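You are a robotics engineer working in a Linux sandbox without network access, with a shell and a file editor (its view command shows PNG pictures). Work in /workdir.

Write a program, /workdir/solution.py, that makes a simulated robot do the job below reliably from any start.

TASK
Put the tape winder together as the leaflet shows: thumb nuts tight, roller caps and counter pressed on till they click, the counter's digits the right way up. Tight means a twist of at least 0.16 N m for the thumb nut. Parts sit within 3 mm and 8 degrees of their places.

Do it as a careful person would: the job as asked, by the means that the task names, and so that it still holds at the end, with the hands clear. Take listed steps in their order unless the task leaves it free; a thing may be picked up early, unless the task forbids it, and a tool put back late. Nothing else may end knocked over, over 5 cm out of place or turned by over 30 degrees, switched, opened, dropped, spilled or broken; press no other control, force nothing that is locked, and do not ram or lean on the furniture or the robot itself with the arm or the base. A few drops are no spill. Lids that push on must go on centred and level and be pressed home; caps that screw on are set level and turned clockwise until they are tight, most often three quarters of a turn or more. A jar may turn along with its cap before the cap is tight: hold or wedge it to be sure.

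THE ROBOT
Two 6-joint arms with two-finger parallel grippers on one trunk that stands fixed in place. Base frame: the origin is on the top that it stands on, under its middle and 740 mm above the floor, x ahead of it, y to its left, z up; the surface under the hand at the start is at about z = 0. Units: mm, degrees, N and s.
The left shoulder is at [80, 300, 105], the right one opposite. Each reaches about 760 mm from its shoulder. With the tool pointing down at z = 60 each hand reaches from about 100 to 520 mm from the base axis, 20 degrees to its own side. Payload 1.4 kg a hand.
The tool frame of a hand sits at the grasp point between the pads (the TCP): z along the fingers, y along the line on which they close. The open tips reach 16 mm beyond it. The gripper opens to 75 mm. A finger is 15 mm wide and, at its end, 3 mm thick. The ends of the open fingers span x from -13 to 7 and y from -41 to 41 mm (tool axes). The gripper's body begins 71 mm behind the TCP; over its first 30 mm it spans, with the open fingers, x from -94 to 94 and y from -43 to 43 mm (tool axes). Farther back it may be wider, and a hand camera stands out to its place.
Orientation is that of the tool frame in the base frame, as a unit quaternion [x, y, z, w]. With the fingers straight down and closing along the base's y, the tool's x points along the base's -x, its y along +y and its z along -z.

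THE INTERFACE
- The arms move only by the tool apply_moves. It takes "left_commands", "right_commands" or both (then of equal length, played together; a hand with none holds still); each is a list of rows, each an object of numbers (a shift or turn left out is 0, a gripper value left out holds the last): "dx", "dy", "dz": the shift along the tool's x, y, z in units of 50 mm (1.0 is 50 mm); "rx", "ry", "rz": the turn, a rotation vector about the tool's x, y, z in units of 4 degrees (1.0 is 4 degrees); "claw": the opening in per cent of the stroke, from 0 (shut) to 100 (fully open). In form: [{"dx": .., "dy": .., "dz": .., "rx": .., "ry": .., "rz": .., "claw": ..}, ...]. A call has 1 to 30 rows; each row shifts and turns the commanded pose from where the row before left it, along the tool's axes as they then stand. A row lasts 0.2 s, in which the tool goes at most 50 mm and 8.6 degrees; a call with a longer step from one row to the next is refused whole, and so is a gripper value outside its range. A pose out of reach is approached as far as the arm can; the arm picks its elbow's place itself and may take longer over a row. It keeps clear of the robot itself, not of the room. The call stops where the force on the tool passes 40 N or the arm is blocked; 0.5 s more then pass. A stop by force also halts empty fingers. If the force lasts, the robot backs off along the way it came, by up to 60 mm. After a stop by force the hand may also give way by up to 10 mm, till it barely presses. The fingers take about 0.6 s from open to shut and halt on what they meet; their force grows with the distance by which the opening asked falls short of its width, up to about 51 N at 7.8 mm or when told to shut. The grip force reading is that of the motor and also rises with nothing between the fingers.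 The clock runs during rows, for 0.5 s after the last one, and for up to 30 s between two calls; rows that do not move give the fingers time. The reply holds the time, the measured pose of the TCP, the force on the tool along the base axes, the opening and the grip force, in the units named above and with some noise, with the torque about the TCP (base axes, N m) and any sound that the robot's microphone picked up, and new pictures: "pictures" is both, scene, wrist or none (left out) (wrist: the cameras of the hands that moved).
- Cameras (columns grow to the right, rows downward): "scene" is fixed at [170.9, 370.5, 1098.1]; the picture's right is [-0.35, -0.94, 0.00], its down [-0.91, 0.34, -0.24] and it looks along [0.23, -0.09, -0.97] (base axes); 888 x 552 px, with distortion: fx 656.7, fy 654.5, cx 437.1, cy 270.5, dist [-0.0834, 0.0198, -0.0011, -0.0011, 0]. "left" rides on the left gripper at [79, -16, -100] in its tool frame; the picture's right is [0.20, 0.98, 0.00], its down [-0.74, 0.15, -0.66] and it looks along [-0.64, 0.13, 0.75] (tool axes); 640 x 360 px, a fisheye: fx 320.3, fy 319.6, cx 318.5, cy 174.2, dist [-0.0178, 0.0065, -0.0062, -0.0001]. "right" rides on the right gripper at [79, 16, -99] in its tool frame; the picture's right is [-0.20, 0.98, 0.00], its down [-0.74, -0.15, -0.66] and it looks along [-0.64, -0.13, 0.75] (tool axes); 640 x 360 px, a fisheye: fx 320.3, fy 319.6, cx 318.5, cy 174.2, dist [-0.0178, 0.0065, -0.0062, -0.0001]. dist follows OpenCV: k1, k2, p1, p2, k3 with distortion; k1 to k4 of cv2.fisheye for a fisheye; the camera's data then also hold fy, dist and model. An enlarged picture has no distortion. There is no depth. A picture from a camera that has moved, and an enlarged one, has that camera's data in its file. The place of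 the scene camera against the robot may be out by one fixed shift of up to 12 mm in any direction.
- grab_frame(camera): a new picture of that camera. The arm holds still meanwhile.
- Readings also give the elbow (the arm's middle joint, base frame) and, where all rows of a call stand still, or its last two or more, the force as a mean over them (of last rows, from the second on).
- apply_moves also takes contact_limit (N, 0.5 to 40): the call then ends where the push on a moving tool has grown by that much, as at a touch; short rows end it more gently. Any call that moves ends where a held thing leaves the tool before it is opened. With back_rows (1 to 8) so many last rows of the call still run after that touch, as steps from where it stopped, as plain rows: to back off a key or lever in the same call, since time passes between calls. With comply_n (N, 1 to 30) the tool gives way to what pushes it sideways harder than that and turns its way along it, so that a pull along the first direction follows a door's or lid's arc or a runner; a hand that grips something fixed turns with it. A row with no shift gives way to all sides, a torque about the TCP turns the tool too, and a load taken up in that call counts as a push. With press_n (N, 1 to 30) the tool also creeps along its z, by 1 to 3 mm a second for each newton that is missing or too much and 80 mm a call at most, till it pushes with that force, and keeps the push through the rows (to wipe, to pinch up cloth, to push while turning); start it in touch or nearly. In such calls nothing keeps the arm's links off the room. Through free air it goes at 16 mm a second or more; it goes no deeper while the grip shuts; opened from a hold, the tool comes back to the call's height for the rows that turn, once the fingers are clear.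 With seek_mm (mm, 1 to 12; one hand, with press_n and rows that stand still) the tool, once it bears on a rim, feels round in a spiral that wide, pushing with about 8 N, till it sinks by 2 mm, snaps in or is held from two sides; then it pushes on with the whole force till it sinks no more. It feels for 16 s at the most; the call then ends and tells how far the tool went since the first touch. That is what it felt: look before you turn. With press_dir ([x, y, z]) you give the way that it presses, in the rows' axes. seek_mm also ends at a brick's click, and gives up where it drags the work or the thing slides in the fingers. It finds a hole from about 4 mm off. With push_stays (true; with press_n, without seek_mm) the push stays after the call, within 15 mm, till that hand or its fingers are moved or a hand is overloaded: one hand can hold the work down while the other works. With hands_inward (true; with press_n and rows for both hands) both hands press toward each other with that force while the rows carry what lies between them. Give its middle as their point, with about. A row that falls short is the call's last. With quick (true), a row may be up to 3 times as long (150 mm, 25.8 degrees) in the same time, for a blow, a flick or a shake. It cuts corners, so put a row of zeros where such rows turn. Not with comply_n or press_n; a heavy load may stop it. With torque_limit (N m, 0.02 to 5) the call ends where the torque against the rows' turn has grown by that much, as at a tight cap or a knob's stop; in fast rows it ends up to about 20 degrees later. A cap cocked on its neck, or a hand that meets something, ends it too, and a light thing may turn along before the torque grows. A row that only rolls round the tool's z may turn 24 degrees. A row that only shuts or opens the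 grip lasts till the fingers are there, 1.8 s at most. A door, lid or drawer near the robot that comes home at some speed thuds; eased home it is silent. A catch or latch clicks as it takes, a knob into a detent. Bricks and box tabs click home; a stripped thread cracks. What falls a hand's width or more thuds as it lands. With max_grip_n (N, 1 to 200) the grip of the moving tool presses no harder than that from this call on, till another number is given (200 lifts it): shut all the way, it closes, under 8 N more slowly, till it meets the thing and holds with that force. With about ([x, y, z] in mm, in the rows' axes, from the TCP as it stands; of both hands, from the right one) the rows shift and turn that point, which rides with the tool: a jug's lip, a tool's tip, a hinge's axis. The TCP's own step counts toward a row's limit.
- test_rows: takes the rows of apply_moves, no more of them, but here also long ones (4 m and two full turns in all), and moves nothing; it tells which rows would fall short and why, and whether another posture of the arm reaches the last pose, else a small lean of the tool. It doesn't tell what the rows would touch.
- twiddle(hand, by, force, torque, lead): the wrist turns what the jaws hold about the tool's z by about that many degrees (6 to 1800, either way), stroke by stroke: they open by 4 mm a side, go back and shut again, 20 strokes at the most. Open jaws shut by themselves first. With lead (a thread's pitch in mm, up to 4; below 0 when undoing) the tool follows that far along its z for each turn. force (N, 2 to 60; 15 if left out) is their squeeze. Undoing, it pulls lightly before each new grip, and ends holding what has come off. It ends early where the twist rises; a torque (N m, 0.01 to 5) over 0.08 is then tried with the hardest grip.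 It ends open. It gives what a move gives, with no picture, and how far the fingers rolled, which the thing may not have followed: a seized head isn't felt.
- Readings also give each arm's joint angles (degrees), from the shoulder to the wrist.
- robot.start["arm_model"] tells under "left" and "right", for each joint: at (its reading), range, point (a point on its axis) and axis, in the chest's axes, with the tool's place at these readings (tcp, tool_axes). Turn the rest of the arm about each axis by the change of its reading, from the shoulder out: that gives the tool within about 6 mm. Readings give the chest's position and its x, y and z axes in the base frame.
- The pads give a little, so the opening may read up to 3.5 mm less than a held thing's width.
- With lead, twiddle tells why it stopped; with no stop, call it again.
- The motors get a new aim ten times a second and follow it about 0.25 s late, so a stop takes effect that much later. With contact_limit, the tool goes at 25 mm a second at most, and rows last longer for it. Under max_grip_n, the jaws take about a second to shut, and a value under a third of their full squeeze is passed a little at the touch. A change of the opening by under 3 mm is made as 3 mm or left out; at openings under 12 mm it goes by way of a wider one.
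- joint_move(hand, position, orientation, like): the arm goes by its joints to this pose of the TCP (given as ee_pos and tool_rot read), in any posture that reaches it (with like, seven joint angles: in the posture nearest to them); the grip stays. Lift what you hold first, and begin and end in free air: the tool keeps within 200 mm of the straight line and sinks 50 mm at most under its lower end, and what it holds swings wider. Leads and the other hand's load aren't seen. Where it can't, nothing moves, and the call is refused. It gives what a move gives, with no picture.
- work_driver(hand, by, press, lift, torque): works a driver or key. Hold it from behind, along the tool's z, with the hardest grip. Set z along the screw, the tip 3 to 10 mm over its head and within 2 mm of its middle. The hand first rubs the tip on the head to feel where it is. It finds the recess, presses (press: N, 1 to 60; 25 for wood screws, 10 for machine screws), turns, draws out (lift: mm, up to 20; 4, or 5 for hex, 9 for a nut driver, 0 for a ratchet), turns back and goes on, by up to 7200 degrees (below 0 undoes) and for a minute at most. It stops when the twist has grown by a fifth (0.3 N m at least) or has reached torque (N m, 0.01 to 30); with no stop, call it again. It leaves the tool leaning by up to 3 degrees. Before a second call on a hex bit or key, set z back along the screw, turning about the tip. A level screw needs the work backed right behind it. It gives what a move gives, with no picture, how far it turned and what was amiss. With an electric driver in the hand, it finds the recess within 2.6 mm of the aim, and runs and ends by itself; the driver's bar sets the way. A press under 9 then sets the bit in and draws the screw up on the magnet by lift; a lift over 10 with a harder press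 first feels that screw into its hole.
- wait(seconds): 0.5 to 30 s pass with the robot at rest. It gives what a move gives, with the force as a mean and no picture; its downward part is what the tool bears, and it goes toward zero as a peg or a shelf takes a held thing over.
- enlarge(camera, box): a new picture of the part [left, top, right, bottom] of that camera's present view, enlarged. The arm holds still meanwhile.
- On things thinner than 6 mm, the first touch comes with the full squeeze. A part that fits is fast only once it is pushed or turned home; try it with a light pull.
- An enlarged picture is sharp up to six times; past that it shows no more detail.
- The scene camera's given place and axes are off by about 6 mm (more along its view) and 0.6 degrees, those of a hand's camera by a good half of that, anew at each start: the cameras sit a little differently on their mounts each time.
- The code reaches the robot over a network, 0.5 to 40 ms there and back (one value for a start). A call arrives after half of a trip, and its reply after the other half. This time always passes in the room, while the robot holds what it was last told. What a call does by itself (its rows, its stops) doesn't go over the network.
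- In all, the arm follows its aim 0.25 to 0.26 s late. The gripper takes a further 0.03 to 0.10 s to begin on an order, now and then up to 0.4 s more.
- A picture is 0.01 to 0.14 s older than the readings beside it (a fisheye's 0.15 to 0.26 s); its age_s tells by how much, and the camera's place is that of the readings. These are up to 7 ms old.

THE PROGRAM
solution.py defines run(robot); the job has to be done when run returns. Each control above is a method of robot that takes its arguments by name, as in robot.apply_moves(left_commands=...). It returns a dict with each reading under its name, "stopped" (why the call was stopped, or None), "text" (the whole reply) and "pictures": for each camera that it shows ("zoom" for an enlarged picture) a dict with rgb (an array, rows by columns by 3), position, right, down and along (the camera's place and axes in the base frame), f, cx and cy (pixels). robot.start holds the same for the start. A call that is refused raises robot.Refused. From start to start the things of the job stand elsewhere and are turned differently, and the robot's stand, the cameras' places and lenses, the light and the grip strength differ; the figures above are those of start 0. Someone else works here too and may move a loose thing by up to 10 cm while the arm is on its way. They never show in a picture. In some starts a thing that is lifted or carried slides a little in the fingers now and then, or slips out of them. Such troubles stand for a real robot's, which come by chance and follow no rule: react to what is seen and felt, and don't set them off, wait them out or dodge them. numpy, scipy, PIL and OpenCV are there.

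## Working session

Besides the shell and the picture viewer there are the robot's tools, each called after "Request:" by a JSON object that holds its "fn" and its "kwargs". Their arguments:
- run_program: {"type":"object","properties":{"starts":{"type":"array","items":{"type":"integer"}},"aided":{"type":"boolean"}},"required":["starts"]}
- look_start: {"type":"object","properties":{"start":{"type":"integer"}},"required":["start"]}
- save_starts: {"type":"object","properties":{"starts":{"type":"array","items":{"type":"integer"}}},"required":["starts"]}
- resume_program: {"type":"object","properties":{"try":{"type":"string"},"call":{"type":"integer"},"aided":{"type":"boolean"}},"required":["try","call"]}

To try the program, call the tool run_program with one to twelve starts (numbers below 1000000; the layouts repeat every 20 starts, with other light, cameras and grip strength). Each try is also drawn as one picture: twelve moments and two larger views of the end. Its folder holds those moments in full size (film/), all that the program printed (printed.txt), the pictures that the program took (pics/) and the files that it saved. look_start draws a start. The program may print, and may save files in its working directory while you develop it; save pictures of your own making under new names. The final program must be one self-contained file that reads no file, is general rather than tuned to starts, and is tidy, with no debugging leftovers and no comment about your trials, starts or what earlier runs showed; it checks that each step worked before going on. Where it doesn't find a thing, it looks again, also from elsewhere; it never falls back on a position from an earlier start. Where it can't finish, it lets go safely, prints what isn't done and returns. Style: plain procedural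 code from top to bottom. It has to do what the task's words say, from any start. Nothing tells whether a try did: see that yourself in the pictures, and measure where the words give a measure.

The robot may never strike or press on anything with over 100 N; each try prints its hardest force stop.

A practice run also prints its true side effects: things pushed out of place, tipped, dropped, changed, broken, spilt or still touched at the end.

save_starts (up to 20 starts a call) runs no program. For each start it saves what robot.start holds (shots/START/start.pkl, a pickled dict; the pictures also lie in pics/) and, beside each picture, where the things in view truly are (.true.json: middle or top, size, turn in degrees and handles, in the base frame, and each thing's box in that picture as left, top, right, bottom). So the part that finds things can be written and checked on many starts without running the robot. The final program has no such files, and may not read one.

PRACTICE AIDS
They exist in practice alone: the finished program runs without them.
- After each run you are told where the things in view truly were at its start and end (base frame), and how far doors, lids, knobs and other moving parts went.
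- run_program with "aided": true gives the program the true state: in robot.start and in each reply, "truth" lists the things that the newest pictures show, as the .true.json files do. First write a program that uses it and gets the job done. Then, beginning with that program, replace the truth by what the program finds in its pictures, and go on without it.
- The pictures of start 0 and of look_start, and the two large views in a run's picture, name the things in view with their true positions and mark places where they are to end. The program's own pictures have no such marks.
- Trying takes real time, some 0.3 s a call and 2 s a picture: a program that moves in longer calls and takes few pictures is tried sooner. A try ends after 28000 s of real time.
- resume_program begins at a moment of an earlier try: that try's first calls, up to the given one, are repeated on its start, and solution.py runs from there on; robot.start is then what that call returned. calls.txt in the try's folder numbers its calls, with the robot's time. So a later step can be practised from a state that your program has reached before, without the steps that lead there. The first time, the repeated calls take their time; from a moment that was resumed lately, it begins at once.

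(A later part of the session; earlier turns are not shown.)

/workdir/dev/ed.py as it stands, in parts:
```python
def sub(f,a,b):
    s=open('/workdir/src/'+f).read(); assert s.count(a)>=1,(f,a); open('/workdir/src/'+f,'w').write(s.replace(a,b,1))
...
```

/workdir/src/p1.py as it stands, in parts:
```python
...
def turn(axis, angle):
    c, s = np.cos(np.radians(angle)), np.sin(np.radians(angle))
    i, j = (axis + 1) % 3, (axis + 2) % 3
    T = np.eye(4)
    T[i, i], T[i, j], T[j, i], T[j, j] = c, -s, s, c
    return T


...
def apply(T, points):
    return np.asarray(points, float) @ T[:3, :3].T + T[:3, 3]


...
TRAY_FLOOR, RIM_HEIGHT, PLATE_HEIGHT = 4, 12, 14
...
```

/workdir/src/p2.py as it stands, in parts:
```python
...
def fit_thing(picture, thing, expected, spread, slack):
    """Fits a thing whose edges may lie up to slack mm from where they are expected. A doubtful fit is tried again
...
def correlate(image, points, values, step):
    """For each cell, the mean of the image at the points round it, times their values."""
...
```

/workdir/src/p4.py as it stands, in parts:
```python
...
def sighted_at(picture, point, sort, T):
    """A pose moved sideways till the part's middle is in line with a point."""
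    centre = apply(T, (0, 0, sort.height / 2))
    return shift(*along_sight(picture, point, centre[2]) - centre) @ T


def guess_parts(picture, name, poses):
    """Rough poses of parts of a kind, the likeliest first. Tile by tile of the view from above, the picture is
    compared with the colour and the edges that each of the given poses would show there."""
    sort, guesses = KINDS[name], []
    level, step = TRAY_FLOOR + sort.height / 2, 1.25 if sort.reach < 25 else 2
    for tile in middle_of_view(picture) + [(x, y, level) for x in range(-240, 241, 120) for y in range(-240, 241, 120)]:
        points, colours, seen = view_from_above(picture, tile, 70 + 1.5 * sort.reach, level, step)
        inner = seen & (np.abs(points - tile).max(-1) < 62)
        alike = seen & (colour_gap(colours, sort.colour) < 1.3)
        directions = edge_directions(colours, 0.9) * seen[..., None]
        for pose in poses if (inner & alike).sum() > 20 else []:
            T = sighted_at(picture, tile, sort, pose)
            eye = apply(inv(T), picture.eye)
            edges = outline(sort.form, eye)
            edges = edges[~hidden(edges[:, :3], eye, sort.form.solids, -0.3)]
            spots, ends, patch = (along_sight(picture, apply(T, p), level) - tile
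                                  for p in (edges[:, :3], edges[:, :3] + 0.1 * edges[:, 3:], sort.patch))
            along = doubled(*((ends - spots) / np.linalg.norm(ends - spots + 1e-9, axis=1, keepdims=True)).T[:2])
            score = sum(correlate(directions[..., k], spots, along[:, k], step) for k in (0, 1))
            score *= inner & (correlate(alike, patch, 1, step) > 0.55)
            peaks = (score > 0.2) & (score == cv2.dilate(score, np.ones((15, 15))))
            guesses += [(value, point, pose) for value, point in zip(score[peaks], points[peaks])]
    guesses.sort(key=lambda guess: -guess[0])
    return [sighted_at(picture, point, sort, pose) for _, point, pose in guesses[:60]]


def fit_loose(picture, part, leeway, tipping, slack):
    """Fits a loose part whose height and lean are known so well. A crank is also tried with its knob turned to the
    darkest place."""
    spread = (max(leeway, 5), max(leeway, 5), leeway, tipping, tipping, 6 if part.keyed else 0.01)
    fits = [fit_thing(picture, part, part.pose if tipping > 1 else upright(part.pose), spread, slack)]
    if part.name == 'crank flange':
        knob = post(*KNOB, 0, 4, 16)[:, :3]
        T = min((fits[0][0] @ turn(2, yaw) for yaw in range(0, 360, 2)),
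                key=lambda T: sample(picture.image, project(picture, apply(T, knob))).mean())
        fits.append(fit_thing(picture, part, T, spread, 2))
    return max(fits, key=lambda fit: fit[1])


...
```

```bash
cd /workdir && cat src/p5.py src/p6.py
```

```text
# ---------------------------------------------------------------- planning a grasp

SET_DOWN_TILTS = range(-35, 42, 4)


def grasp_pose(part, yaw, tilt, side=0):
    """The tool's pose with a standing or leaning part's axis between the pads and the fingertips at the part's height
    for that, or with a fallen part's thickest place between the pads."""
    T = hand_pose((0, 0, 0), yaw, tilt, side)
    tips = apply(T, [(x, y * grip_width(part, yaw) / 2, 16) for x in (-6, 7) for y in (-1, 1)])[:, 2].min()
    if fallen(part):
        place = apply(part.pose, (0, 0, 0.6 * part.height)) - apply(T, (0, 0, 10))
        return shift(*place[:2], max(place[2], lowest(part.form, part.pose) + 2.5 - tips)) @ T
    pinch = apply(T, (0.6 + 0.15 * (tilt - 20), 0, 16))
    return part.pose @ turn(2, -heading(part.pose[:3, 0])) @ shift(-pinch[0], -pinch[1], part.grip_z - tips) @ T


def fallen(part):
    return lean(part.pose) > 33


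def grip_width(part, yaw):
    """The part's width between fingers that face along yaw."""
    if part.name == 'counter':
        return 32 if abs(turn(2, yaw)[:3, 1] @ part.pose[:3, 1]) > 0.7 else 40
    return 24 if 'flange' in part.name else 2 * part.reach


def within_reach(T):
    """Whether the arm reaches T with something to spare."""
    outward = polar(bearing(T[:3, 3]), 10, 0) - polar(0, 0, 0)
    return all(readings_for(shift(*spare) @ T) is not None for spare in (outward + (0, 0, 6), -outward))


def awkwardness(T, room):
    """A cost for working at T with that much room round the hand."""
    away = abs(wrap(heading(T[:3, 1]) - 90 - bearing(T[:3, 3])))
    return away / 10 + away**2 / 1000 + 1.5 * max(0, 16 - room) if room > 4 else np.inf


def plan_placing(part, grip, width, job):
    """The cost of the best way to seat a part that is held so, and its turn on the seat."""
    options = []
    for spin in [0] if part.keyed else range(0, 360, 10):
        T = S.base.pose @ job.seat @ turn(2, spin) @ inv(grip)
        swung = [S.base.pose @ job.seat @ turn(2, spin + side * job.swing) @ inv(grip) for side in (-1, 1)]
        if all(within_reach(P) and within_reach(shift(0, 0, job.top + 10) @ P) for P in [T] + swung):
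            room = min(clearance(T, width + 12, part), clearance(shift(0, 0, job.mouth) @ T, width, part))
            options.append((awkwardness(T, room), spin))
    return min(options, default=(np.inf, None))


def plan_grasp(part, job, steepest):
    """The best yaw, tilt and sideways tilt to take a part for a job, or None."""
    yaws = bearing(part.pose[:3, 3]) + np.arange(-70, 71, 10)
    if part.name == 'counter':
        yaws = heading(part.pose[:3, 0]) + np.arange(0, 360, 90)
    options = []
    for tilt in range(10, steepest + 1, 3):
        for yaw in yaws:
            for side in (0, -5, 5, -10, 10) if part.name == 'counter' else (0,):
                T = grasp_pose(part, yaw, tilt, side)
                if within_reach(T):
                    room = clearance(T, min(75, grip_width(part, yaw) + 18), part)
                    options.append((awkwardness(T, room) + 0.5 * abs(tilt - 16) + 0.7 * abs(side), yaw, tilt, side))
    best, choice = np.inf, None
    for cost, yaw, tilt, side in sorted(options):
        if cost < best:
            grip = inv(grasp_pose(part, yaw, tilt)) @ part.pose
            cost += plan_placing(part, grip, grip_width(part, yaw), job)[0]
        if cost < best:
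            best, choice = cost, (yaw, tilt, side)
    note('plan', part.name, choice, best)
    return choice


def plan_righting(part):
    """The best yaw, tilt and sideways tilt to take a fallen part so that the hand can turn it upright, or None."""
    yaws = bearing(part.pose[:3, 3]) + np.arange(-60, 61, 15)
    if lean(part.pose) < 160:
        yaws = heading(part.pose[:3, 2]) + np.array([0, 180])
    elif part.name == 'counter':
        yaws = heading(part.pose[:3, 0]) + np.arange(0, 360, 90)
    options = []
    for yaw in yaws:
        for tilt in range(-35, 41, 5):
            for side in range(-30, 31, 10):
                T = grasp_pose(part, yaw, tilt, side)
                room = clearance(T, grip_width(part, yaw) + 18, part) if within_reach(T) else 0
                if room > 4:
                    left = min(lean(hand_pose((0, 0, 0), 0, turned_to) @ inv(T) @ part.pose) for turned_to in SET_DOWN_TILTS)
                    options.append((max(left, 15) + 0.3 * awkwardness(T, room) + abs(side), yaw, tilt, side))
    note('righting', part.name, min(options, default=None))
    return min(options)[1:] if options else None


def plan_setting_down():
    """The tool's pose that sets the held part on the table in front of the base, as nearly upright as it can."""
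    options = []
    for spot in apply(S.base.pose, [(x, y, 0) for x in (40, -20, -80, -140) for y in (-150, -175)]):
        for yaw in bearing(spot) + np.array([0, 25, 50]):
            for tilt in SET_DOWN_TILTS:
                T = hand_pose((0, 0, 0), yaw, tilt)
                floor = min(lowest(S.held.form, T @ S.grip), apply(T, [(-6, 0, 17), (7, 0, 17)])[:, 2].min() - 1)
                T = shift(*spot[:2] - (T @ S.grip)[:2, 3], -floor) @ T
                options.append((lean(T @ S.grip) + 0.1 * abs(wrap(yaw - bearing(spot))) + 0.02 * radius(spot), T))
    for _, T in sorted(options, key=lambda option: option[0]):
        if within_reach(T) and clearance(T, S.width + 12) > 6 and way_clearance(shift(0, 0, 22) @ T) > 6:
            return T
    raise Trouble('there is no place to set the ' + S.held.name + ' down')


def job(name, place, z, mouth, inside, play, top=0, cant=0, swing=0):
    """Where a part goes on the base. Its foot meets its guide at the height mouth, with that much play, is on the
    guide below the height inside, and has to clear the height top before. It is offered with a cant, and needs room
    for a swing to both sides. The job keeps the heights as counted from the seat."""
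    return SimpleNamespace(name=name, seat=shift(*place, z), mouth=mouth - z, inside=inside - z, play=play,
                           top=max(mouth, top) - z, cant=cant, swing=swing)


JOBS = ([job('counter', SOCKET, 14, 21.85, 19.5, 1.1)] +
        [job('lower flange', place, 17.5, 67.1, 65, 1.5) for place in SPINDLES] +
        [job('empty core', SPINDLES[1], 20.5, 37.5, 35, 1.1, top=67, cant=8),
         job('full roll', SPINDLES[0], 20.5, 37.5, 35, 1.1, top=67, cant=8),
         job('upper flange', SPINDLES[0], 40.7, 67.1, 65, 1.5),
         job('crank flange', SPINDLES[1], 40.7, 67.1, 65, 1.5)] +
        [job('thumb nut', place, 58.3, 67.1, 66.7, 1, swing=40) for place in SPINDLES] +
        [job('guide roller', place, 17.5, 51.9, 49.5, 1.1) for place in PINS] +
        [job('roller cap', place, 44, 51.9, 50.9, 1) for place in PINS])


# ---------------------------------------------------------------- taking a part

def joint_shifts(point, goal):
    """The turns of the waist, shoulder and wrist that bring a point on the hand to a goal, and the way in mm
    that each of them makes up."""
    carried = apply(inv(S.tool), point)
    joints = np.eye(6)[[0, 1, 3]]
    rates = np.array([apply(true_pose(S.q + 0.1 * unit), carried) - point for unit in joints]).T / 0.1
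    turns = np.linalg.solve(rates, goal - point)
    return turns[:, None] * joints, turns * np.linalg.norm(rates, axis=0)


def settle(point, goal, tolerances):
    """Brings a point on the hand to a goal. Joints stick and jump, so each one that is too far off backs away and
    creeps in from the same side every time, until it comes to rest near enough."""
    carried = apply(inv(S.tool), point)
    for _ in range(4):
        turns, ways = joint_shifts(apply(S.tool, carried), goal)
        off = np.abs(ways) > tolerances
        if not off.any():
            return
        moving = turns[off].any(0)
        goal_q = S.q + turns[off].sum(0)
        end = goal_q + moving * (FRICTION + BACKLASH + S.bias)
        start = end - moving * (2 * (FRICTION + BACKLASH) + RUN_UP)
        run_up = [end - moving * RUN_UP * share for share in np.linspace(0.9, 0, 7)]
        command([start, start] + run_up + [end], 12)
        S.bias = np.clip(S.bias + 0.5 * moving * (goal_q - S.q), -0.5, 0.5)
        note('   settle', ways, '->', joint_shifts(apply(S.tool, carried), goal)[1], S.bias)


def look_at_loose(part, slack):
    """Updates a loose part's pose from a close picture; tells whether it was seen there."""
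    picture = close_picture(apply(part.pose, outer_points(part.form)), 2.5 * slack + 10)
    T, share = fit_loose(picture, part, 2.5, 0.2, slack) if lean(part.pose) < 4 else (None, 0)
    if share < 0.7:
        leaning = fit_loose(picture, part, 5, 5, slack)
        T, share = leaning if leaning[1] > share + 0.08 else (T, share)
    seen = share > 0.55 and colour_misfit(picture, part, T) < 2.2
    note('loose', part.name, T[:3, 3], 'moved', T[:3, 3] - part.pose[:3, 3], 'lean', lean(T), share, colour_misfit(picture, part, T)) if share else 0
    if seen:
        part.pose = T
    return seen


def follow(part, slack):
    """Updates a loose part's pose; if it has gone, looks for it and gives up this try."""
    if not look_at_loose(part, slack):
        forget(part)
        rise(40)
        search(part.name, part.pose[:3, 3])
        raise Trouble('the ' + part.name + ' was not where it had been')


def look_in_hand():
    """Updates the held part's pose in the fingers; it may have slid, swung or been rolled by the pads."""
    part, spin = S.held, 2 if S.held.keyed else 0.01
    expected = S.tool @ S.grip
    picture = close_picture(apply(expected, outer_points(part.form)), 25)
    T, share = fit_thing(picture, part, expected, (2, 2, 2, 2, 2, spin), 2.5)
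    pinch = hand_pose(apply(S.tool, (0, 0, 10)), heading(S.tool[:3, 1]) - 90, 0)
    for slide in (shift(0, 0, 5), turn(1, 10), turn(1, -10), turn(0, 7), turn(0, -7), turn(1, 22), turn(1, -22),
                  shift(0, 0, 10)):
        if share < 0.75:
            other = fit_thing(picture, part, pinch @ slide @ inv(pinch) @ expected, (3, 2, 4, 4, 6, 2 * spin), 3)
            T, share = other if other[1] > share + 0.05 else (T, share)
    note('held', part.name, untwist(inv(expected) @ T), share)
    if share < 0.5 or not holding():
        raise Trouble('the ' + part.name + ' was not seen in the fingers')
    S.grip = inv(S.tool) @ T


def holding():
    return S.width - 5 < S.gap < S.width + 3


def take(part, yaw, tilt, side):
    S.width, was_fallen = grip_width(part, yaw), fallen(part)
    set_claw(S.width + 18)
    T = grasp_pose(part, yaw, tilt, side)
    travel(true_pose(raised(T, T[2, 3] + part.height - part.grip_z + 18)))
    follow(part, 6)
    if fallen(part) != was_fallen:
        raise Trouble('the ' + part.name + ' does not lie as it seemed to')
    T = grasp_pose(part, yaw, tilt, side)
    steer([raised(T, T[2, 3] + 16), need(shift(0, 0, 4) @ T)], step=12)
    for _ in range(3):
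        follow(part, 3)
        goal = grasp_pose(part, yaw, tilt, side)[:3, 3]
        ways = joint_shifts(S.tool[:3, 3], goal)[1]
        if (np.abs(ways) < 2).all():
            break
        settle(S.tool[:3, 3], goal, (1.8, 1.4, 1.6))
        if (np.abs(ways) < 7).all():
            break
    note('grasp miss', untwist(inv(S.tool) @ grasp_pose(part, yaw, tilt, side)))
    set_claw(0, part.squeeze)
    note('gap', S.gap, S.width, S.reply['left_finger_force'])
    if not holding():
        set_claw(S.width + 18)
        raise Trouble('the fingers did not close on the ' + part.name)
    if not part.keyed:
        part.pose = part.pose @ turn(2, heading(part.pose[:3, :3].T @ S.tool[:3, 1]) - 90)
    S.held, S.grip = part, inv(S.tool) @ part.pose
    S.grip = shift(0, -apply(S.grip, (0, 0, part.grip_z + 5))[1], 0) @ S.grip


def lift():
    """Lifts the held part clear, also of anything on the base that it may have fallen on, and looks at it."""
    foot = S.tool @ S.grip
    rise(max(25, (72 - foot[2, 3]) * over_plate(foot)))
    look_in_hand()


def let_go():
    """Opens the fingers, takes them clear and returns the part that they held."""
    part = S.held
    relax()
    part.pose, S.held = S.tool @ S.grip, None
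    set_claw(S.width + 12)
    rise(40)
    return part


def set_down():
    """Sets the held part on the table and returns it."""
    T = plan_setting_down()
    note('set down', T[:3, 3], lean(T @ S.grip))
    travel(true_pose(raised(T, T[2, 3] + 25)))
    steer([need(shift(0, 0, 10) @ T), need(shift(0, 0, 2) @ T)], step=5)
    bear((0, 0, -1.5))
    return let_go()


# ---------------------------------------------------------------- putting a part on

def look_at_base():
    """Updates the poses of the base and of all that is on it, and returns the picture."""
    picture = box_picture(130, 0, 510, 230)
    T, share = fit_thing(picture, S.base, upright(S.base.pose), (3, 3, 1.5, 0.3, 0.3, 1), 3)
    note('base', untwist(inv(upright(S.base.pose)) @ T), share)
    if share < 0.5:
        rise(40)
        search_base()
        raise Trouble('the base was not where it had been')
    place_base(T)
    return picture


def look_at_work():
    """Updates the poses of the base and of the held part."""
    expected = S.tool @ S.grip
    T, share = fit_thing(look_at_base(), S.held, expected, (0.5, 0.5, 0.5, 0.5, 0.5, 0.5), 1.5)
    note('held?', untwist(inv(expected) @ T), share)
    if share < 0.6 or np.abs(untwist(inv(expected) @ T)).max() > 0.35 or not holding():
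        look_in_hand()


def over_seat(job, spin, height, cant=0):
    """The tool's pose with the held part at a height over its seat, canted towards the hand."""
    return S.base.pose @ job.seat @ shift(0, 0, height) @ turn(2, spin) @ turn(1, -cant) @ inv(S.grip)


def off_seat(job):
    """The held part's pose as seen from its seat."""
    return inv(S.base.pose @ job.seat) @ S.tool @ S.grip


def way_to_mouth(job):
    """A canted ring aims a little short, so that its low side dips past the hub's edge."""
    aim = apply(S.base.pose @ job.seat, (0, 0, job.mouth)) - 0.2 * job.cant * (S.tool @ S.grip)[:3, 0]
    return joint_shifts((S.tool @ S.grip)[:3, 3], aim)


def line_up(job, spin):
    """Brings the held part to where the shoulder alone will lower it onto its guide."""
    steer([need(over_seat(job, spin, job.mouth + 9, job.cant))], step=10)
    for _ in range(6):
        look_at_work()
        turns, ways = way_to_mouth(job)
        askew = angle_between(S.tool, over_seat(job, spin, 0, job.cant))
        note('line up', ways, 'askew', askew)
        if askew > 3:
            steer([need(over_seat(job, spin, job.mouth + 9, job.cant))], step=10)
        elif np.hypot(ways[0], ways[2]) < job.play and ways[1] > 1:
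            return
        else:
            goal = true_pose(S.q + turns[0] + turns[2] + turns[1] * (1 - 7 / ways[1])) @ S.grip
            settle((S.tool @ S.grip)[:3, 3], goal[:3, 3], (0.6 * job.play, 3, 0.6 * job.play))
    raise Trouble('the ' + job.name + ' could not be lined up')


def bear(*forces):
    """Leads the joints so that the held part pushes with each of these forces in turn."""
    leads = [lead_for(S.q, force, S.grip[:3, 3]) for force in forces]
    command([S.q + lead + FRICTION * np.clip(lead, -1, 1) for lead in leads for _ in range(3)], step=12)


def relax():
    command([S.q] * 2, step=12)


def on_guide(job):
    x, y, z = off_seat(job)[:3, 3]
    return z < job.inside and np.hypot(x, y) < 1.2 + 0.6 * (job.inside - z)


def put_on(job):
    """Carries the held part to its guide and lowers it onto that."""
    lift()
    spin = plan_placing(S.held, S.grip, S.gap, job)[1]
    if spin is None:
        raise Trouble('the ' + job.name + ' cannot be put on as it lies in the fingers')
    travel(true_pose(raised(over_seat(job, spin, job.top + 16), 0)))
    look_at_work()
    if job.top > job.mouth:
        steer([need(over_seat(job, spin, job.top + 7))], step=10)
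    for _ in range(6):
        line_up(job, spin)
        turns, ways = way_to_mouth(job)
        steer([S.q + turns[1] * (1 + 8 / ways[1])], step=3)
        if job.cant:
            bear(2.5 * (S.tool @ S.grip)[:3, 0] + (0, 0, -4))
        if off_seat(job)[2, 3] > job.inside - 2.5:
            look_at_work()
        note('lowered', untwist(off_seat(job)), 'inside', job.inside, S.reply['left_contact_force'])
        if on_guide(job):
            return
    raise Trouble('the ' + job.name + ' did not find its guide')


def spin_on_seat(job):
    return heading(off_seat(job)[:3, 0])


def slide_home(job):
    """Lowers the held part along its guide, and jiggles it where it sticks."""
    spin = 0 if S.held.keyed else spin_on_seat(job)
    for _ in range(9):
        height = off_seat(job)[2, 3]
        heights = np.linspace(height, max(height - 14, 0), 4)[1:]
        steer([need(over_seat(job, spin, z)) for z in heights], step=5, pause=False, push=(0, 0, -3))
        note('down', untwist(off_seat(job)), S.reply['left_contact_force'])
        if off_seat(job)[2, 3] < 2:
            return
        if off_seat(job)[2, 3] > height - 2:
            bear((3, 0, -2), (-3, 0, -2), (0, 3, -2), (0, -3, -2), (0, 0, -2))


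def press_home(job):
    """Presses the held part down, harder and harder, till it clicks."""
    spin = 0 if S.held.keyed else spin_on_seat(job)
    steer([need(over_seat(job, spin, max(off_seat(job)[2, 3] - 4, 1)))], step=5, pause=False, push=(0, 0, -3))
    set_claw(0)
    for force in (10, 16, 21, 26, 30, 34, 37, 42):
        if S.clicked:
            return
        bear((0, 0, -force))
        note('press', force, S.reply['left_contact_force'], untwist(off_seat(job)))
    if not S.clicked:
        raise Trouble('the ' + job.name + ' did not click')


def stroke_ends(job, spin):
    """How far the hand can swing round the held nut to both sides."""
    def free(spin):
        return all(within_reach(T) and clearance(T, S.width + 12, S.held) > 4
                   for T in (over_seat(job, spin, 0), over_seat(job, spin, job.mouth)))

    first = last = spin
    while first < spin + 60 and free(first + 10):
        first += 10
    while last > spin - 60 and free(last - 10):
        last -= 10
    return first, last


def regrip(job, grip, spin, height, force):
    """Opens the fingers, swings them back round the nut and shuts them again."""
    relax()
    set_claw(S.width + 12)
    S.grip = grip
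    spins = np.linspace(spin - (spin - spin_on_seat(job)) % 360, spin, 14)[1:]
    steer([need(over_seat(job, turned_to, height)) for turned_to in spins], pause=False)
    set_claw(0, force)
    S.grip = inv(S.tool) @ S.base.pose @ job.seat @ shift(0, 0, height) @ turn(2, spin)
    if not holding():
        raise Trouble('the fingers did not close on the thumb nut')


def screw_home(job):
    """Turns the held nut clockwise, stroke by stroke, till it resists at its seat, and then tightens it."""
    grip, spin, height = S.grip, spin_on_seat(job), off_seat(job)[2, 3]
    first, last = stroke_ends(job, spin)
    set_claw(0, 14)
    for stroke in range(int(4000 / max(first - last, 40))):
        try:
            steer([need(over_seat(job, turned_to, height)) for turned_to in np.arange(spin - 5, last - 1, -5)],
                  pause=False, push=(0, 0, -3), torque_limit=0.18)
            height -= THREAD_PITCH * (spin - last) / 360
            resists = False
        except Stop:
            resists = 'torque' in S.reply['stopped']
        if resists or stroke % 4 == 0:
            relax()
            look_at_work()
            note('stroke', stroke, first - last, 'expected', height, untwist(off_seat(job)), resists)
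            height = off_seat(job)[2, 3]
        if (resists or height < -0.2) and height < 1:
            regrip(job, grip, spin_on_seat(job) + max(wrap(first - 10 - spin_on_seat(job)), 1), height, 40)
            if tighten(job, height, last):
                return
        spin = first
        regrip(job, grip, spin, height, 14)
    raise Trouble('the thumb nut did not come tight')


def tighten(job, height, last):
    """Turns the nut on in small steps till the twist is well over what is asked, or the stroke is used up."""
    spin = spin_on_seat(job)
    for turned_to in spin - np.arange(1.5, min((spin - last) % 360, 45), 1.5):
        steer([need(over_seat(job, turned_to, height))], pause=False, push=(0, 0, -2))
        twist_on_nut = S.reply['left_wrist_torque'][2]
        note('   tighten', turned_to, spin_on_seat(job), twist_on_nut, (S.aim - S.q)[5])
        if twist_on_nut > TIGHT and (S.q - S.aim)[5] * STIFFNESS[5] > TIGHT:
            return True
    return False
```

```bash
cd /workdir && cat src/p7.py src/p8.py src/t0.py src/dbg.py; cat dev/s2.py dev/off.py; cat src_v2/p4.py; nproc; free -g
```

```text
# ---------------------------------------------------------------- drawing a far part nearer

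def find_tray(part):
    """The pose of the tray that a part stands on, from the colour of the floor round the part."""
    picture = look_towards(part.pose[:3, 3] - (polar(bearing(part.pose[:3, 3]), 50, 0) - polar(0, 0, 0)))
    points, colours, seen = view_from_above(picture, part.pose[:3, 3], 260, 8, 4)
    seen[seen] = unhidden(picture, points[seen])
    away = np.linalg.norm(points - part.pose[:3, 3], axis=-1) - part.reach
    alike = colour_gap(colours, S.balance * np.median(colours[seen & (away < 25)], axis=0)) < 1.2
    T, score = best_rectangle(points, seen * (1.5 * alike - 0.5), 116, 116)
    note('tray', untwist(T), score)
    return T


def free_spots(part, tray):
    """Places on a tray to which a part can slide in a straight line."""
    limit = 102 - part.reach
    ticks = np.linspace(-limit, limit, 11)
    start, spots = part.pose[:3, 3], []
    for spot in apply(tray, [(x, y, start[2]) for x in ticks for y in ticks]):
        way = np.linspace(start, spot, 12)[2:]
        if all(np.linalg.norm((way - other.pose[:3, 3])[:, :2], axis=1).min() > part.reach + other.reach + 5
               for other in S.things[1:] if other is not part):
            spots.append(spot)
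    return spots


def fingertip_pose(point, tilt, roll):
    """The tool's pose with the lowest corner of the shut fingers at a point."""
    T = hand_pose((0, 0, 0), bearing(point), tilt) @ turn(2, roll)
    tips = apply(T, [(x, y, 17) for x in (-6, 0.5, 7) for y in (-2.8, 2.8)])
    return shift(*(point - np.r_[tips[:, :2].mean(0), tips[:, 2].min()])) @ T


def finger_place(part, tilt, roll):
    """Where a fingertip can drag a part: on the near side of a flange's disc, in a ring's hole, else on the top.
    None if that is out of reach."""
    foot = part.pose[:3, 3]
    places = [foot + (0, 0, part.height - 5 * (part.name in ('full roll', 'empty core')))]
    if 'flange' in part.name:
        places = [polar(bearing(foot), radius(foot) - inset, foot[2] + 3) for inset in range(27, 41, 2)]
    return next((place for place in places
                 if readings_for(fingertip_pose(place + (0, 0, 4), tilt, roll)) is not None), None)


def plan_drag(part, tray):
    """The tilt and roll of the hand, and the way for the part, that bring it nearest, or None. A finger that lies
    flatter than these attitudes allow does not touch with its pad, and slides."""
    foot, options = part.pose[:3, 3], []
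    attitudes = [(tilt, roll) for tilt in (25, 30, 35, 40) for roll in (0, -45, -90, 90)]
    spots = [spot for spot in free_spots(part, tray) if radius(spot) < radius(foot) - 12]
    for tilt, roll in attitudes + [(42, -98), (42, 98), (44, -107), (44, 107)]:
        start = finger_place(part, tilt, roll)
        if start is not None and clearance(fingertip_pose(start, tilt, roll), 0, part) > 5:
            awkward = 0.3 * tilt + 0.03 * abs(roll) + 2 * (radius(foot) - radius(start))
            awkward += 10 * (not within_reach(fingertip_pose(start, tilt, roll)))
            options += [(max(radius(spot), 550) + 0.15 * np.linalg.norm(spot - foot) + awkward, tilt, roll, start, spot - foot)
                        for spot in spots]
    for _, tilt, roll, start, way in sorted(options, key=lambda option: option[0]):
        if all(clearance(fingertip_pose(start + share * way, tilt, roll), 0, part) > 7 for share in (1, 0.7, 0.35)):
            return tilt, roll, way
    return None


def drag(part, tilt, roll, way):
    """Lays a fingertip on a part that is too far to grasp and slides it over its tray, as long as it follows."""
    note('drag', tilt, roll, way)
    set_claw(0)
    T = fingertip_pose(finger_place(part, tilt, roll), tilt, roll)
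    travel(true_pose(raised(T, T[2, 3] + 36)))
    follow(part, 8)
    start = finger_place(part, tilt, roll)
    if start is None:
        return
    T = fingertip_pose(start, tilt, roll)
    steer([raised(T, T[2, 3] + 12), need(shift(0, 0, 2) @ T)], step=10)
    length = np.linalg.norm(way)
    steer([need(T)], push=(0, 0, -3))
    note('finger', (S.tool - T)[:3, 3], S.reply['left_contact_force'])
    marks = np.r_[0, np.linspace(8, length, int(length / 35) + 2)]
    for done, goal in zip(marks, marks[1:]):
        held, before = inv(S.tool) @ part.pose, part.pose
        goals = [need(fingertip_pose(start + mark / length * way, tilt, roll)) for mark in np.linspace(done, goal, 4)[1:]]
        steer(goals, step=8, pause=False, push=1.5 * way / length + (0, 0, -4))
        note('finger', (S.tool - true_pose(goals[-1]))[:3, 3], S.reply['left_contact_force'])
        part.pose = shift(*(S.tool @ held - before)[:2, 3], 0) @ before
        if not look_at_loose(part, 8):
            part.pose = before
            break
        if np.linalg.norm(apply(inv(part.pose) @ S.tool, (0, 0, 17))[:2]) > part.reach - 1:
            break
    relax()
    rise(35)


# ---------------------------------------------------------------- the job

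def nearest_loose(name):
    return min([part for part in known(name) if part.seat is None], default=None, key=lambda part: radius(part.pose[:3, 3]))


def find_again(part):
    forget(part)
    search(part.name, part.pose[:3, 3])


def fetch(job):
    """Takes the nearest loose part for a job, after standing it up if it has fallen over, or drawing it nearer if it
    is too far."""
    if not nearest_loose(job.name):
        search(job.name, S.base.pose[:3, 3])
    for _ in range(6):
        part = nearest_loose(job.name)
        grasp = plan_righting(part) if fallen(part) else plan_grasp(part, job, 34)
        if grasp and fallen(part):
            take(part, *grasp)
            lift()
            find_again(set_down())
            continue
        way = None if grasp or over_plate(part.pose) else plan_drag(part, find_tray(part))
        if not way:
            break
        drag(part, *way)
    grasp = None if fallen(part) else grasp or plan_grasp(part, job, 46)
    if not grasp:
        raise Trouble('there is no way to take the ' + part.name)
    take(part, *grasp)


def look_at_seat(job, part):
    """Looks for a part on its guide; if it is there, updates its pose and returns that as seen from its seat."""
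    picture = look_at_base()
    seat = S.base.pose @ job.seat
    fits = []
    for height in np.arange(0, job.mouth + 3, 4):
        expected = seat @ shift(0, 0, height)
        fits.append(fit_thing(picture, part, expected, (0.7, 0.7, 3, 1.5, 1.5, 5 if part.keyed else 0.01), 2.5))
        if fits[-1][1] > 0.75:
            break
    T, share = max(fits, key=lambda fit: fit[1])
    note('on seat', part.name, untwist(inv(seat) @ T), share, colour_misfit(picture, part, T))
    if share > 0.5 and colour_misfit(picture, part, T) < 2.2:
        part.pose = T
        return inv(seat) @ T
    return None


def seated(job, part):
    T = look_at_seat(job, part)
    return T is not None and np.linalg.norm(T[:3, 3]) < 2 and angle_between(np.eye(4), T) < 6


def fit_part(job):
    """One try at a job; a part that is on its guide already is taken there."""
    if S.started:
        grasp = plan_grasp(S.started, job, 46)
        if not grasp:
            raise Trouble('there is no way to take the ' + job.name + ' again')
        take(S.started, *grasp)
    elif not S.held:
        fetch(job)
    if not (S.started and on_guide(job)):
        S.started = None
        put_on(job)
    S.started = S.held
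    {'counter': press_home, 'roller cap': press_home, 'thumb nut': screw_home}.get(job.name, slide_home)(job)
    part = let_go()
    if not seated(job, part):
        raise Trouble('the ' + job.name + ' was not seen at its place')
    part.seat = job.seat


def recover(job, keep):
    """Gets the hand clear after a trouble and finds out where the part has got to. A part that is still held well
    may be kept in the fingers."""
    part = S.held or S.started
    if S.held and not S.started:
        set_claw(0, part.squeeze)
        if holding() and keep:
            return
        if holding():
            rise(25)
            return find_again(set_down())
    if S.held:
        let_go()
    else:
        relax()
        rise(40)
    S.started = None
    if part and over_plate(part.pose):
        look_towards(apply(S.base.pose @ job.seat, (0, 0, 0)), 200)
        if look_at_seat(job, part) is not None:
            S.started = part
            return
    if part:
        find_again(part)


def do_job(job):
    S.started, S.clicked = None, False
    for attempt in range(8):
        try:
            if attempt:
                recover(job, attempt % 2)
            fit_part(job)
            return
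        except Trouble as trouble:
            note('TROUBLE', trouble)
            print('Trying again:', trouble)
    raise Trouble('the ' + job.name + ' could not be fitted')


def withdraw():
    """Lets go of what is held and takes the hand clear."""
    try:
        if S.held and not S.started and holding():
            rise(25)
            set_down()
        elif S.held:
            let_go()
        travel(hand_pose(polar(10, 200, 200), 10, 20))
    except Trouble as trouble:
        print('The hand could not withdraw fully:', trouble)


def run(robot):
    left = list(JOBS)
    try:
        begin(robot)
        calibrate_arm()
        survey()
        while left:
            note('=====', left[0].name, checkpoint(left[0].name))
            do_job(left[0])
            left.pop(0)
    except (Trouble, robot.Refused) as trouble:
        print('Giving up:', trouble)
    withdraw()
    print('Not done: ' + ', '.join(job.name for job in left) if left else 'The tape winder is put together.')
_do_job=do_job
def do_job(job):
    DBG.draw=True
    _do_job(job)


# ================= development hooks
import pickle,time,traceback
np.set_printoptions(precision=2,suppress=True,linewidth=200)
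DBG=SimpleNamespace(draw=False,n=0,moves=[],shots=[],calls=0,cmd=np.eye(4),t0=time.time())
def note(*w):
    with open('log.txt','a') as f: print('[%d]'%DBG.calls,*[round(float(x),2) if isinstance(x,(float,np.floating)) else x for x in w],file=f)
class Spy:
    def __init__(s,r): s.r=r;s.start=r.start;s.Refused=r.Refused
    def __getattr__(s,k):
        def f(**a):
            DBG.calls+=1
            for r in a.get('left_commands',[]): DBG.cmd=DBG.cmd@twist([r.get(n,0)*u for n,u in zip(('dx','dy','dz','rx','ry','rz'),(50,50,50,4,4,4))])
            o=getattr(s.r,k)(**a)
            if k not in('enlarge','grab_frame','test_rows'):
                L=[l for l in o['text'].split('\n') if l.strip() and not l.startswith(('left joints','right joints','left_','right_','chest','t:'))]
                if 0: pass
                elif L: note('   >>',k,{x:y for x,y in a.items() if 'commands' not in x},'|',' / '.join(L))
            return o
        return f
_take_in=take_in
def take_in(r):
    _take_in(r)
    DBG.moves.append(dict(cmd=DBG.cmd,raw=np.delete(r['left_joint angles'],2),pos=r['left_ee_pos'],rot=r['left_tool_rot'],call=DBG.calls,t=r['t'],aim=(S.q if S.aim is None else S.aim).copy(),q=S.q.copy(),tool=S.tool,F=r['left_contact_force'],M=r['left_wrist_torque'],gap=S.gap,gf=r['left_finger_force'],stopped=r['stopped'],held=S.held.name if S.held else None))
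def overlay(picture,T,edges,tag):
    img=picture.image.astype(np.uint8).copy();k=1.5
    img=cv2.resize(img,None,fx=k,fy=k,interpolation=cv2.INTER_CUBIC)
    if len(edges):
        for u in project(picture,apply(T,edges[:,:3])): cv2.circle(img,tuple(np.round(((u+.5)*k-.5)*16).astype(int).tolist()),14,(255,0,255),-1,cv2.LINE_AA,4)
    cv2.putText(img,'%d c%d %s'%(DBG.n,DBG.calls,tag),(4,22),0,.8,(255,255,0),2,cv2.LINE_AA)
    cv2.imwrite('v%03d.jpg'%DBG.n,img[...,::-1],[1,88]);DBG.n+=1
_fit_thing=fit_thing
def fit_thing(picture,thing,expected,spread,slack):
    T,share=_fit_thing(picture,thing,expected,spread,slack);pictures=[picture]
    if getattr(DBG,'draw',True):
        for p in pictures: overlay(p,T,visible_edges(p,thing,T),'%s %.2f'%(thing.name,share))
        if getattr(DBG,'keep',False): DBG.shots.append(dict(call=DBG.calls,name=thing.name,T=T,expected=expected,share=share,held=thing is S.held,pics=[{**{k:v for k,v in vars(p).items() if not k.startswith('tensor')},'image':p.image.round().astype(np.uint8)} for p in pictures]))
    return T,share
def checkpoint(tag=''):
    pickle.dump({k:v for k,v in vars(S).items() if k not in('robot','reply')},open('ck%d.pkl'%DBG.calls,'wb'))
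def restore(robot,run,call):
    import glob
    vars(S).update(pickle.load(open(glob.glob('/workdir/runs/%s*/ck%d.pkl'%(run,call))[0],'rb')));S.robot=robot;S.reply=robot.start;DBG.calls=call;DBG.draw=DBG.keep=True;S.command=getattr(S,'command',forward(S.aim));S.started=getattr(S,'started',None);S.clicked=getattr(S,'clicked',False)
    S.base.form=BASE
    for p in S.things:
        if p.name in KINDS: vars(p).update(vars(KINDS[p.name]))
_run=run
def run(robot):
    try: _run(Spy(robot))
    except Exception: note(traceback.format_exc());print(traceback.format_exc()[-600:])
    note('real s',time.time()-DBG.t0,'sim t',S.reply['t'])
    pickle.dump(dict(moves=DBG.moves,shots=DBG.shots,S={k:v for k,v in vars(S).items() if k not in('robot','reply')}),open('log.pkl','wb'))
import sys;sys.path.insert(0,'/workdir/dev')
exec(open('/workdir/dev/off.py').read())
DBG.draw=False
_note=note
def note(*w): pass
for run in sys.argv[1:]:
    d=sorted(glob.glob('/workdir/runs/'+run+'*'))[-1]
    c=min(int(os.path.basename(f)[2:-4]) for f in glob.glob(d+'/ck*.pkl'))
    ck(run,c);old=S.things[1:];S.things=S.things[:1]
    calls=[k for k in enlarges(run) if k<=c][-4:]
    def look_towards(p): return picture_at(run,calls.pop(0))
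    t=time.time();survey()
    print(run,len(old),len(S.things)-1,'%.0fs'%(time.time()-t))
    for p in S.things[1:]:
        o=min([o for o in old if o.name==p.name],key=lambda o:apart(o.pose,p.pose),default=None)
        if o is None or apart(o.pose,p.pose)>2 or p.share<.65 or (p.keyed and angle_between(o.pose,p.pose)>3): print('  ',p.name,p.pose[:3,3],round(p.share,2),o and (o.pose[:3,3],round(o.share,2),round(angle_between(o.pose,p.pose))))
import glob,os,sys,pickle,time,json
sys.path.insert(0,'/workdir/dev');from sheet import sheet
src=''.join(open(f).read() for f in sorted(glob.glob('/workdir/src/p?.py')))+'\nif "run" not in globals():\n    def run(r): pass\n'+open('/workdir/src/dbg.py').read()
exec(src)
def note(*w): print(*[round(float(x),2) if isinstance(x,(float,np.floating)) else x for x in w])
os.makedirs('/workdir/runs/off',exist_ok=True);os.chdir('/workdir/runs/off')
def load(run):
    D=pickle.load(open(sorted(glob.glob('/workdir/runs/'+run+'*'))[-1]+'/log.pkl','rb'));vars(S).update(D['S'])
    for s in D['shots']: s['pics']=[SimpleNamespace(**{**p,'image':p['image'].astype(np.float32)}) for p in s['pics']]
    return D
def picture_at(run,call,D=None):
    d=sorted(glob.glob('/workdir/runs/'+run+'*'))[-1]
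    calls=[int(l.split()[0]) for l in open(d+'/calls.txt') if 'enlarge' in l]
    fs=sorted(glob.glob(d+'/pics/*zoom.png'),key=lambda f:int(os.path.basename(f).split('_')[0]))
    calls=calls[len(calls)-len(fs):]
    f=fs[calls.index(call)];j=json.load(open(f[:-3]+'json'));j['rgb']=cv2.imread(f)[...,::-1]
    m=[m for m in (D or pickle.load(open(d+'/log.pkl','rb')))['moves'] if m['call']<=call][-1]
    S.q,S.gap=m['q'],m['gap'];S.tool=true_pose(S.q)
    return as_picture(j)
def ck(run,call):
    vars(S).update(pickle.load(open(sorted(glob.glob('/workdir/runs/'+run+'*'))[-1]+'/ck%d.pkl'%call,'rb')))
    for p in S.things:
        if p.name in KINDS: vars(p).update(vars(KINDS[p.name]))
def enlarges(run):
    return [int(l.split()[0]) for l in open(sorted(glob.glob('/workdir/runs/'+run+'*'))[-1]+'/calls.txt') if 'enlarge' in l]

# ---------------------------------------------------------------- finding the parts

def new_part(name, pose):
    return SimpleNamespace(name=name, pose=pose, seat=None, share=1, **vars(KINDS[name]))


def colour_misfit(picture, part, T):
    """How unlike its kind a part at T is in colour."""
    points = apply(T, part.patch)
    pixels = project(picture, points)
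    seen = in_frame(picture, pixels) & unhidden(picture, points, part)
    return np.median(colour_gap(sample(picture.image, pixels[seen]), part.colour)) if seen.mean() > 0.3 else 9


def guess_parts(picture, name):
    """Rough poses of upright parts of a kind, from the colour and the edges of their upper side."""
    sort = KINDS[name]
    level, step = sort.patch[0, 2], 1.25 if sort.reach < 40 else 2
    points, colours, seen = view_from_above(picture, middle_of_view(picture), 300, TRAY_FLOOR + level, step)
    directions = edge_directions(colours, 0.9) * seen[..., None]
    alike = (colour_gap(colours, sort.colour) < 1.3) & seen
    edges = outline(sort.form, np.array([0, 0, 999]))
    edges = edges[(np.abs(edges[:, 2] - level) < 2.5) & (np.abs(edges[:, 5]) < 0.1)]
    yaws = range(0, 360, 10 if name == 'counter' else 360)
    scores = []
    for yaw in yaws:
        spots, along = apply(turn(2, yaw), edges[:, :3]), doubled(*apply(turn(2, yaw), edges[:, 3:]).T[:2])
        score = sum(correlate(directions[..., k], spots, along[:, k], step) for k in (0, 1))
        scores.append(score * (correlate(alike, apply(turn(2, yaw), sort.patch), 1, step) > 0.55))
    best, guesses = np.max(scores, axis=0), []
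    while best.max() > 0.25 and len(guesses) < 6:
        row, column = np.unravel_index(best.argmax(), best.shape)
        yaw = yaws[np.argmax([score[row, column] for score in scores])]
        guesses.append(shift(*points[row, column, :2], TRAY_FLOOR) @ turn(2, yaw))
        cv2.circle(best, (int(column), int(row)), int(1.3 * sort.reach / step), 0, -1)
    return guesses


def face_knob(picture, T):
    """A crank's pose, turned so that its knob lies on the darkest place of the picture."""
    knob = post(*KNOB, 0, 4, 16)[:, :3]
    poses = [T @ turn(2, yaw) for yaw in range(0, 360, 3)]
    return min(poses, key=lambda P: sample(picture.image, project(picture, apply(P, knob))).mean())


def over_plate(T):
    return (np.abs(apply(inv(S.base.pose), T[:3, 3])[:2]) < (135, 80)).all()


def over_leaflet(T):
    x, y, _ = apply(inv(S.base.pose), T[:3, 3])
    return abs(x) < 300 and y > 215


def spot_parts(picture, name):
    """The loose upright parts of a kind that a picture shows, each with the share of its edges that are seen."""
    found = []
    for guess in guess_parts(picture, name):
        if over_plate(guess):
            ray = picture.eye - apply(guess, (0, 0, KINDS[name].patch[0, 2]))
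            guess = shift(*ray / ray[2] * (PLATE_HEIGHT - TRAY_FLOOR)) @ guess
        if name == 'crank flange':
            guess = face_knob(picture, guess)
        part = new_part(name, guess)
        part.pose, part.share = fit_thing(picture, part, guess, (4, 4, 2, 0.2, 0.2, 6), 2.5)
        if part.share > 0.55 and colour_misfit(picture, part, part.pose) < 1.2 and not over_leaflet(part.pose):
            found.append(part)
    return found


def look_towards(point, distance=290):
    """Brings the camera over a point, or as near to that as the arm can, and takes a wide picture."""
    tilt = np.interp(radius(point), (300, 700), (14, 33))
    T = pose_looking_at(point, bearing(point), tilt, distance)
    travel(true_pose(raised(T, 130)))
    return wide_picture()


def known(name):
    return [thing for thing in S.things if thing.name == name]


def forget(part):
    S.things = [thing for thing in S.things if thing is not part]


def take_stock(picture, names):
    """Adds the parts that a picture shows to the known ones, and keeps the best seen where there are too many."""
    found = [part for name in names for part in spot_parts(picture, name)]
    for part in sorted(found, key=lambda part: -part.share - part.reach / 200):
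        if all(apart(part.pose, other.pose) > 0.8 * (part.reach + other.reach) for other in S.things[1:]):
            S.things.append(part)
            note('found', part.name, part.pose[:3, 3], heading(part.pose[:3, 0]), part.share)
            if len(known(part.name)) > sum(job.name == part.name for job in JOBS):
                forget(min(known(part.name), key=lambda other: other.share + (other.seat is not None)))


def tray_views():
    return apply(S.base.pose, [(-285, 40, 0), (285, 20, 0), (-285, 120, 0), (285, 110, 0)])


def survey():
    """Looks for the parts on both sides of the base."""
    for point in tray_views():
        take_stock(look_towards(point), KINDS)


def search(name, near):
    """Looks for one more part of a kind: near a point first, then on the trays and all round the base."""
    count = len(known(name))
    around = apply(S.base.pose, [(x, y, 0) for x, y in ((0, 0), (-130, 100), (130, 100), (200, -100), (0, -130),
                                                        (-200, -100), (400, 60))])
    for point in [near] + sorted([*tray_views(), *around], key=lambda point: np.linalg.norm(point - near)):
        take_stock(look_towards(np.r_[point[:2], 0]), [name])
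        if len(known(name)) > count:
            return
    raise Trouble('a ' + name + ' was not found standing upright')
2
               total        used        free      shared  buff/cache   available
Mem:               3           0           3           0           0           3
Swap:              0           0           0
```

```bash
cd /workdir && cat dev/s3.py dev/s4.py dev/ed.py; ls runs
```

```text
import sys;sys.path.insert(0,'/workdir/dev')
exec(open('/workdir/dev/off.py').read())
DBG.draw=False
ims=[]
for run,name,k in (('030_start12','counter',0),('030_start13','crank flange',1),('030_start13','counter',0)):
    d=sorted(glob.glob('/workdir/runs/'+run+'*'))[-1]
    c=min(int(os.path.basename(f)[2:-4]) for f in glob.glob(d+'/ck*.pkl'))
    ck(run,c);old=known(name)[0];S.things=S.things[:1]
    pic=picture_at(run,[k for k in enlarges(run) if k<=c][-4:][k])
    print(name,old.pose[:3,3],heading(old.pose[:3,0]))
    for g in guess_parts(pic,name,resting_poses(name,[0],[4]))[:4]:
        p=new_part(name,g);T,s=fit_loose(pic,p,2,.2,2.5);print('  ',g[:3,3],round(heading(g[:3,0])),'->',T[:3,3],round(heading(T[:3,0])),round(s,2))
        u=project(pic,middle(old)).astype(int);img=cv2.resize(pic.image,None,fx=3,fy=3,interpolation=cv2.INTER_CUBIC).clip(0,255).astype(np.uint8)
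        for w in project(pic,apply(T,visible_edges(pic,p,T)[:,:3])): cv2.circle(img,tuple((w*3+1).astype(int).tolist()),1,(0,255,255),-1)
        ims.append(img[max(0,u[1]*3-200):u[1]*3+200,max(0,u[0]*3-200):u[0]*3+200])
sheet(ims,'/workdir/pics/s.png',4,None,330)
import sys;sys.path.insert(0,'/workdir/dev')
exec(open('/workdir/dev/off.py').read())
DBG.draw=False
run='030_start12';name='counter'
ck(run,56);old=known(name)[0];S.things=S.things[:1]
picture=picture_at(run,47)
print(middle_of_view(picture),picture.eye)
sort=KINDS[name];ims=[]
for step in (2,1.25):
    level=22.5;tile=middle(old);tile=along_sight(picture,tile,level)
    points, colours, seen = view_from_above(picture, tile, 50, level, step)
    alike = seen & (colour_gap(colours, sort.colour) < 1.3)
    directions = edge_directions(colours, 0.9) * seen[..., None]
    T=old.pose
    eye = apply(inv(T), picture.eye)
    edges = outline(sort.form, eye)
    edges = edges[~hidden(edges[:, :3], eye, sort.form.solids, -0.3)]
    spots, ends, patch = (along_sight(picture, apply(T, p), level) - tile for p in (edges[:, :3], edges[:, :3] + 0.1 * edges[:, 3:], sort.patch))
    along = doubled(*((ends - spots) / np.linalg.norm(ends - spots + 1e-9, axis=1, keepdims=True)).T[:2])
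    score = sum(correlate(directions[..., k], spots, along[:, k], step) for k in (0, 1))
    c=len(score)//2;print(score[c-3:c+4,c-3:c+4]);print(correlate(alike, patch, 1, step)[c,c])
def sub(f,a,b):
    s=open('/workdir/src/'+f).read(); assert s.count(a)>=1,(f,a); open('/workdir/src/'+f,'w').write(s.replace(a,b,1))
def cut(f,a,b,new):
    s=open('/workdir/src/'+f).read(); i=s.index(a); j=s.index(b,i+1) if b else len(s); open('/workdir/src/'+f,'w').write(s[:i]+new+s[j:])
002_start1
003_start2
004_start0
005_start0
005_start3
005_start5
006_start17
007_start0
007_start1
007_start18
007_start2
007_start6
007_start8
008_start3
009_start3
010_start0
010_start1
011_start1
012_start3
013_start7
014_start7
015_start11
016_start1
017_start2
018_start2
019_start2
020_start2
020_start4
021_start4
022_start4
023_start4
024_start4
025_start4
026_start4
027_start4
028_start4
029_start4
030_start10
030_start12
030_start13
030_start9
031_start9
032_start9
033_start13
off
```

```bash
cd /workdir && cat > /tmp/e.py <<'E'
exec(open('/workdir/dev/ed.py').read())
sub('p4.py','''    """A pose moved sideways till the part's middle is in line with a point."""
    centre = apply(T, (0, 0, sort.height / 2))''','''    """A pose moved sideways till the middle of the part's upper side is in line with a point."""
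    centre = apply(T, (0, 0, sort.patch[0, 2]))''')
sub('p4.py','level, step = TRAY_FLOOR + sort.height / 2, 1.25 if sort.reach < 25 else 2','level, step = TRAY_FLOOR + sort.patch[0, 2], 1.25 if sort.reach < 40 else 2')
sub('p4.py','''        inner = seen & (np.abs(points - tile).max(-1) < 62)
''','''        inner = seen & (np.abs(points - tile).max(-1) < 61)
''')
sub('p4.py','''            score *= inner & (correlate(alike, patch, 1, step) > 0.55)
            peaks = (score > 0.2) & (score == cv2.dilate(score, np.ones((15, 15))))''','''            score *= correlate(alike, patch, 1, step) > 0.55
            peaks = inner & (score > 0.2) & (score == cv2.dilate(score, np.ones((15, 15))))''')
sub('p4.py','''        fits.append(fit_thing(picture, part, T, spread, 2))
''','''        fits += [fit_thing(picture, part, T @ turn(2, yaw), spread, 2) for yaw in (0, -8, 8)]
''')
E
python3 /tmp/e.py && time python3 dev/s2.py 030_start9 030_start10 030_start12 030_start13
```

```text
030_start9 15 15 29s
   full roll [705.15 543.02   0.  ] 0.9 (array([702.7 , 541.48,   1.76]), np.float64(0.92), 9)
   lower flange [779.59 449.96   1.61] 0.82 (array([775.01, 448.99,   4.27]), np.float64(0.82), 3)
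   lower flange [697.71 365.13   0.67] 0.72 (array([694.48, 365.35,   3.18]), np.float64(0.72), 4)
030_start10 15 15 32s
   upper flange [331.41  -5.     8.45] 0.86 (array([334.92,  -7.6 ,   4.57]), np.float64(0.72), 2)
   crank flange [244.25 -88.36  10.69] 0.85 (array([245.7 , -90.53,   8.07]), np.float64(0.79), 6)
030_start12 15 15 31s
   lower flange [777.2  439.6    2.08] 0.74 (array([774.56, 439.27,   3.64]), np.float64(0.74), 7)
   crank flange [290.45 -46.79   5.3 ] 0.85 (array([290.69, -47.03,   4.92]), np.float64(0.82), 14)
030_start13 15 15 32s
   thumb nut [113.4   88.44   5.96] 0.61 (array([113.39,  88.39,   5.86]), np.float64(0.62), 0)
real	2m4.276s
user	2m2.447s
sys	0m2.001s
```

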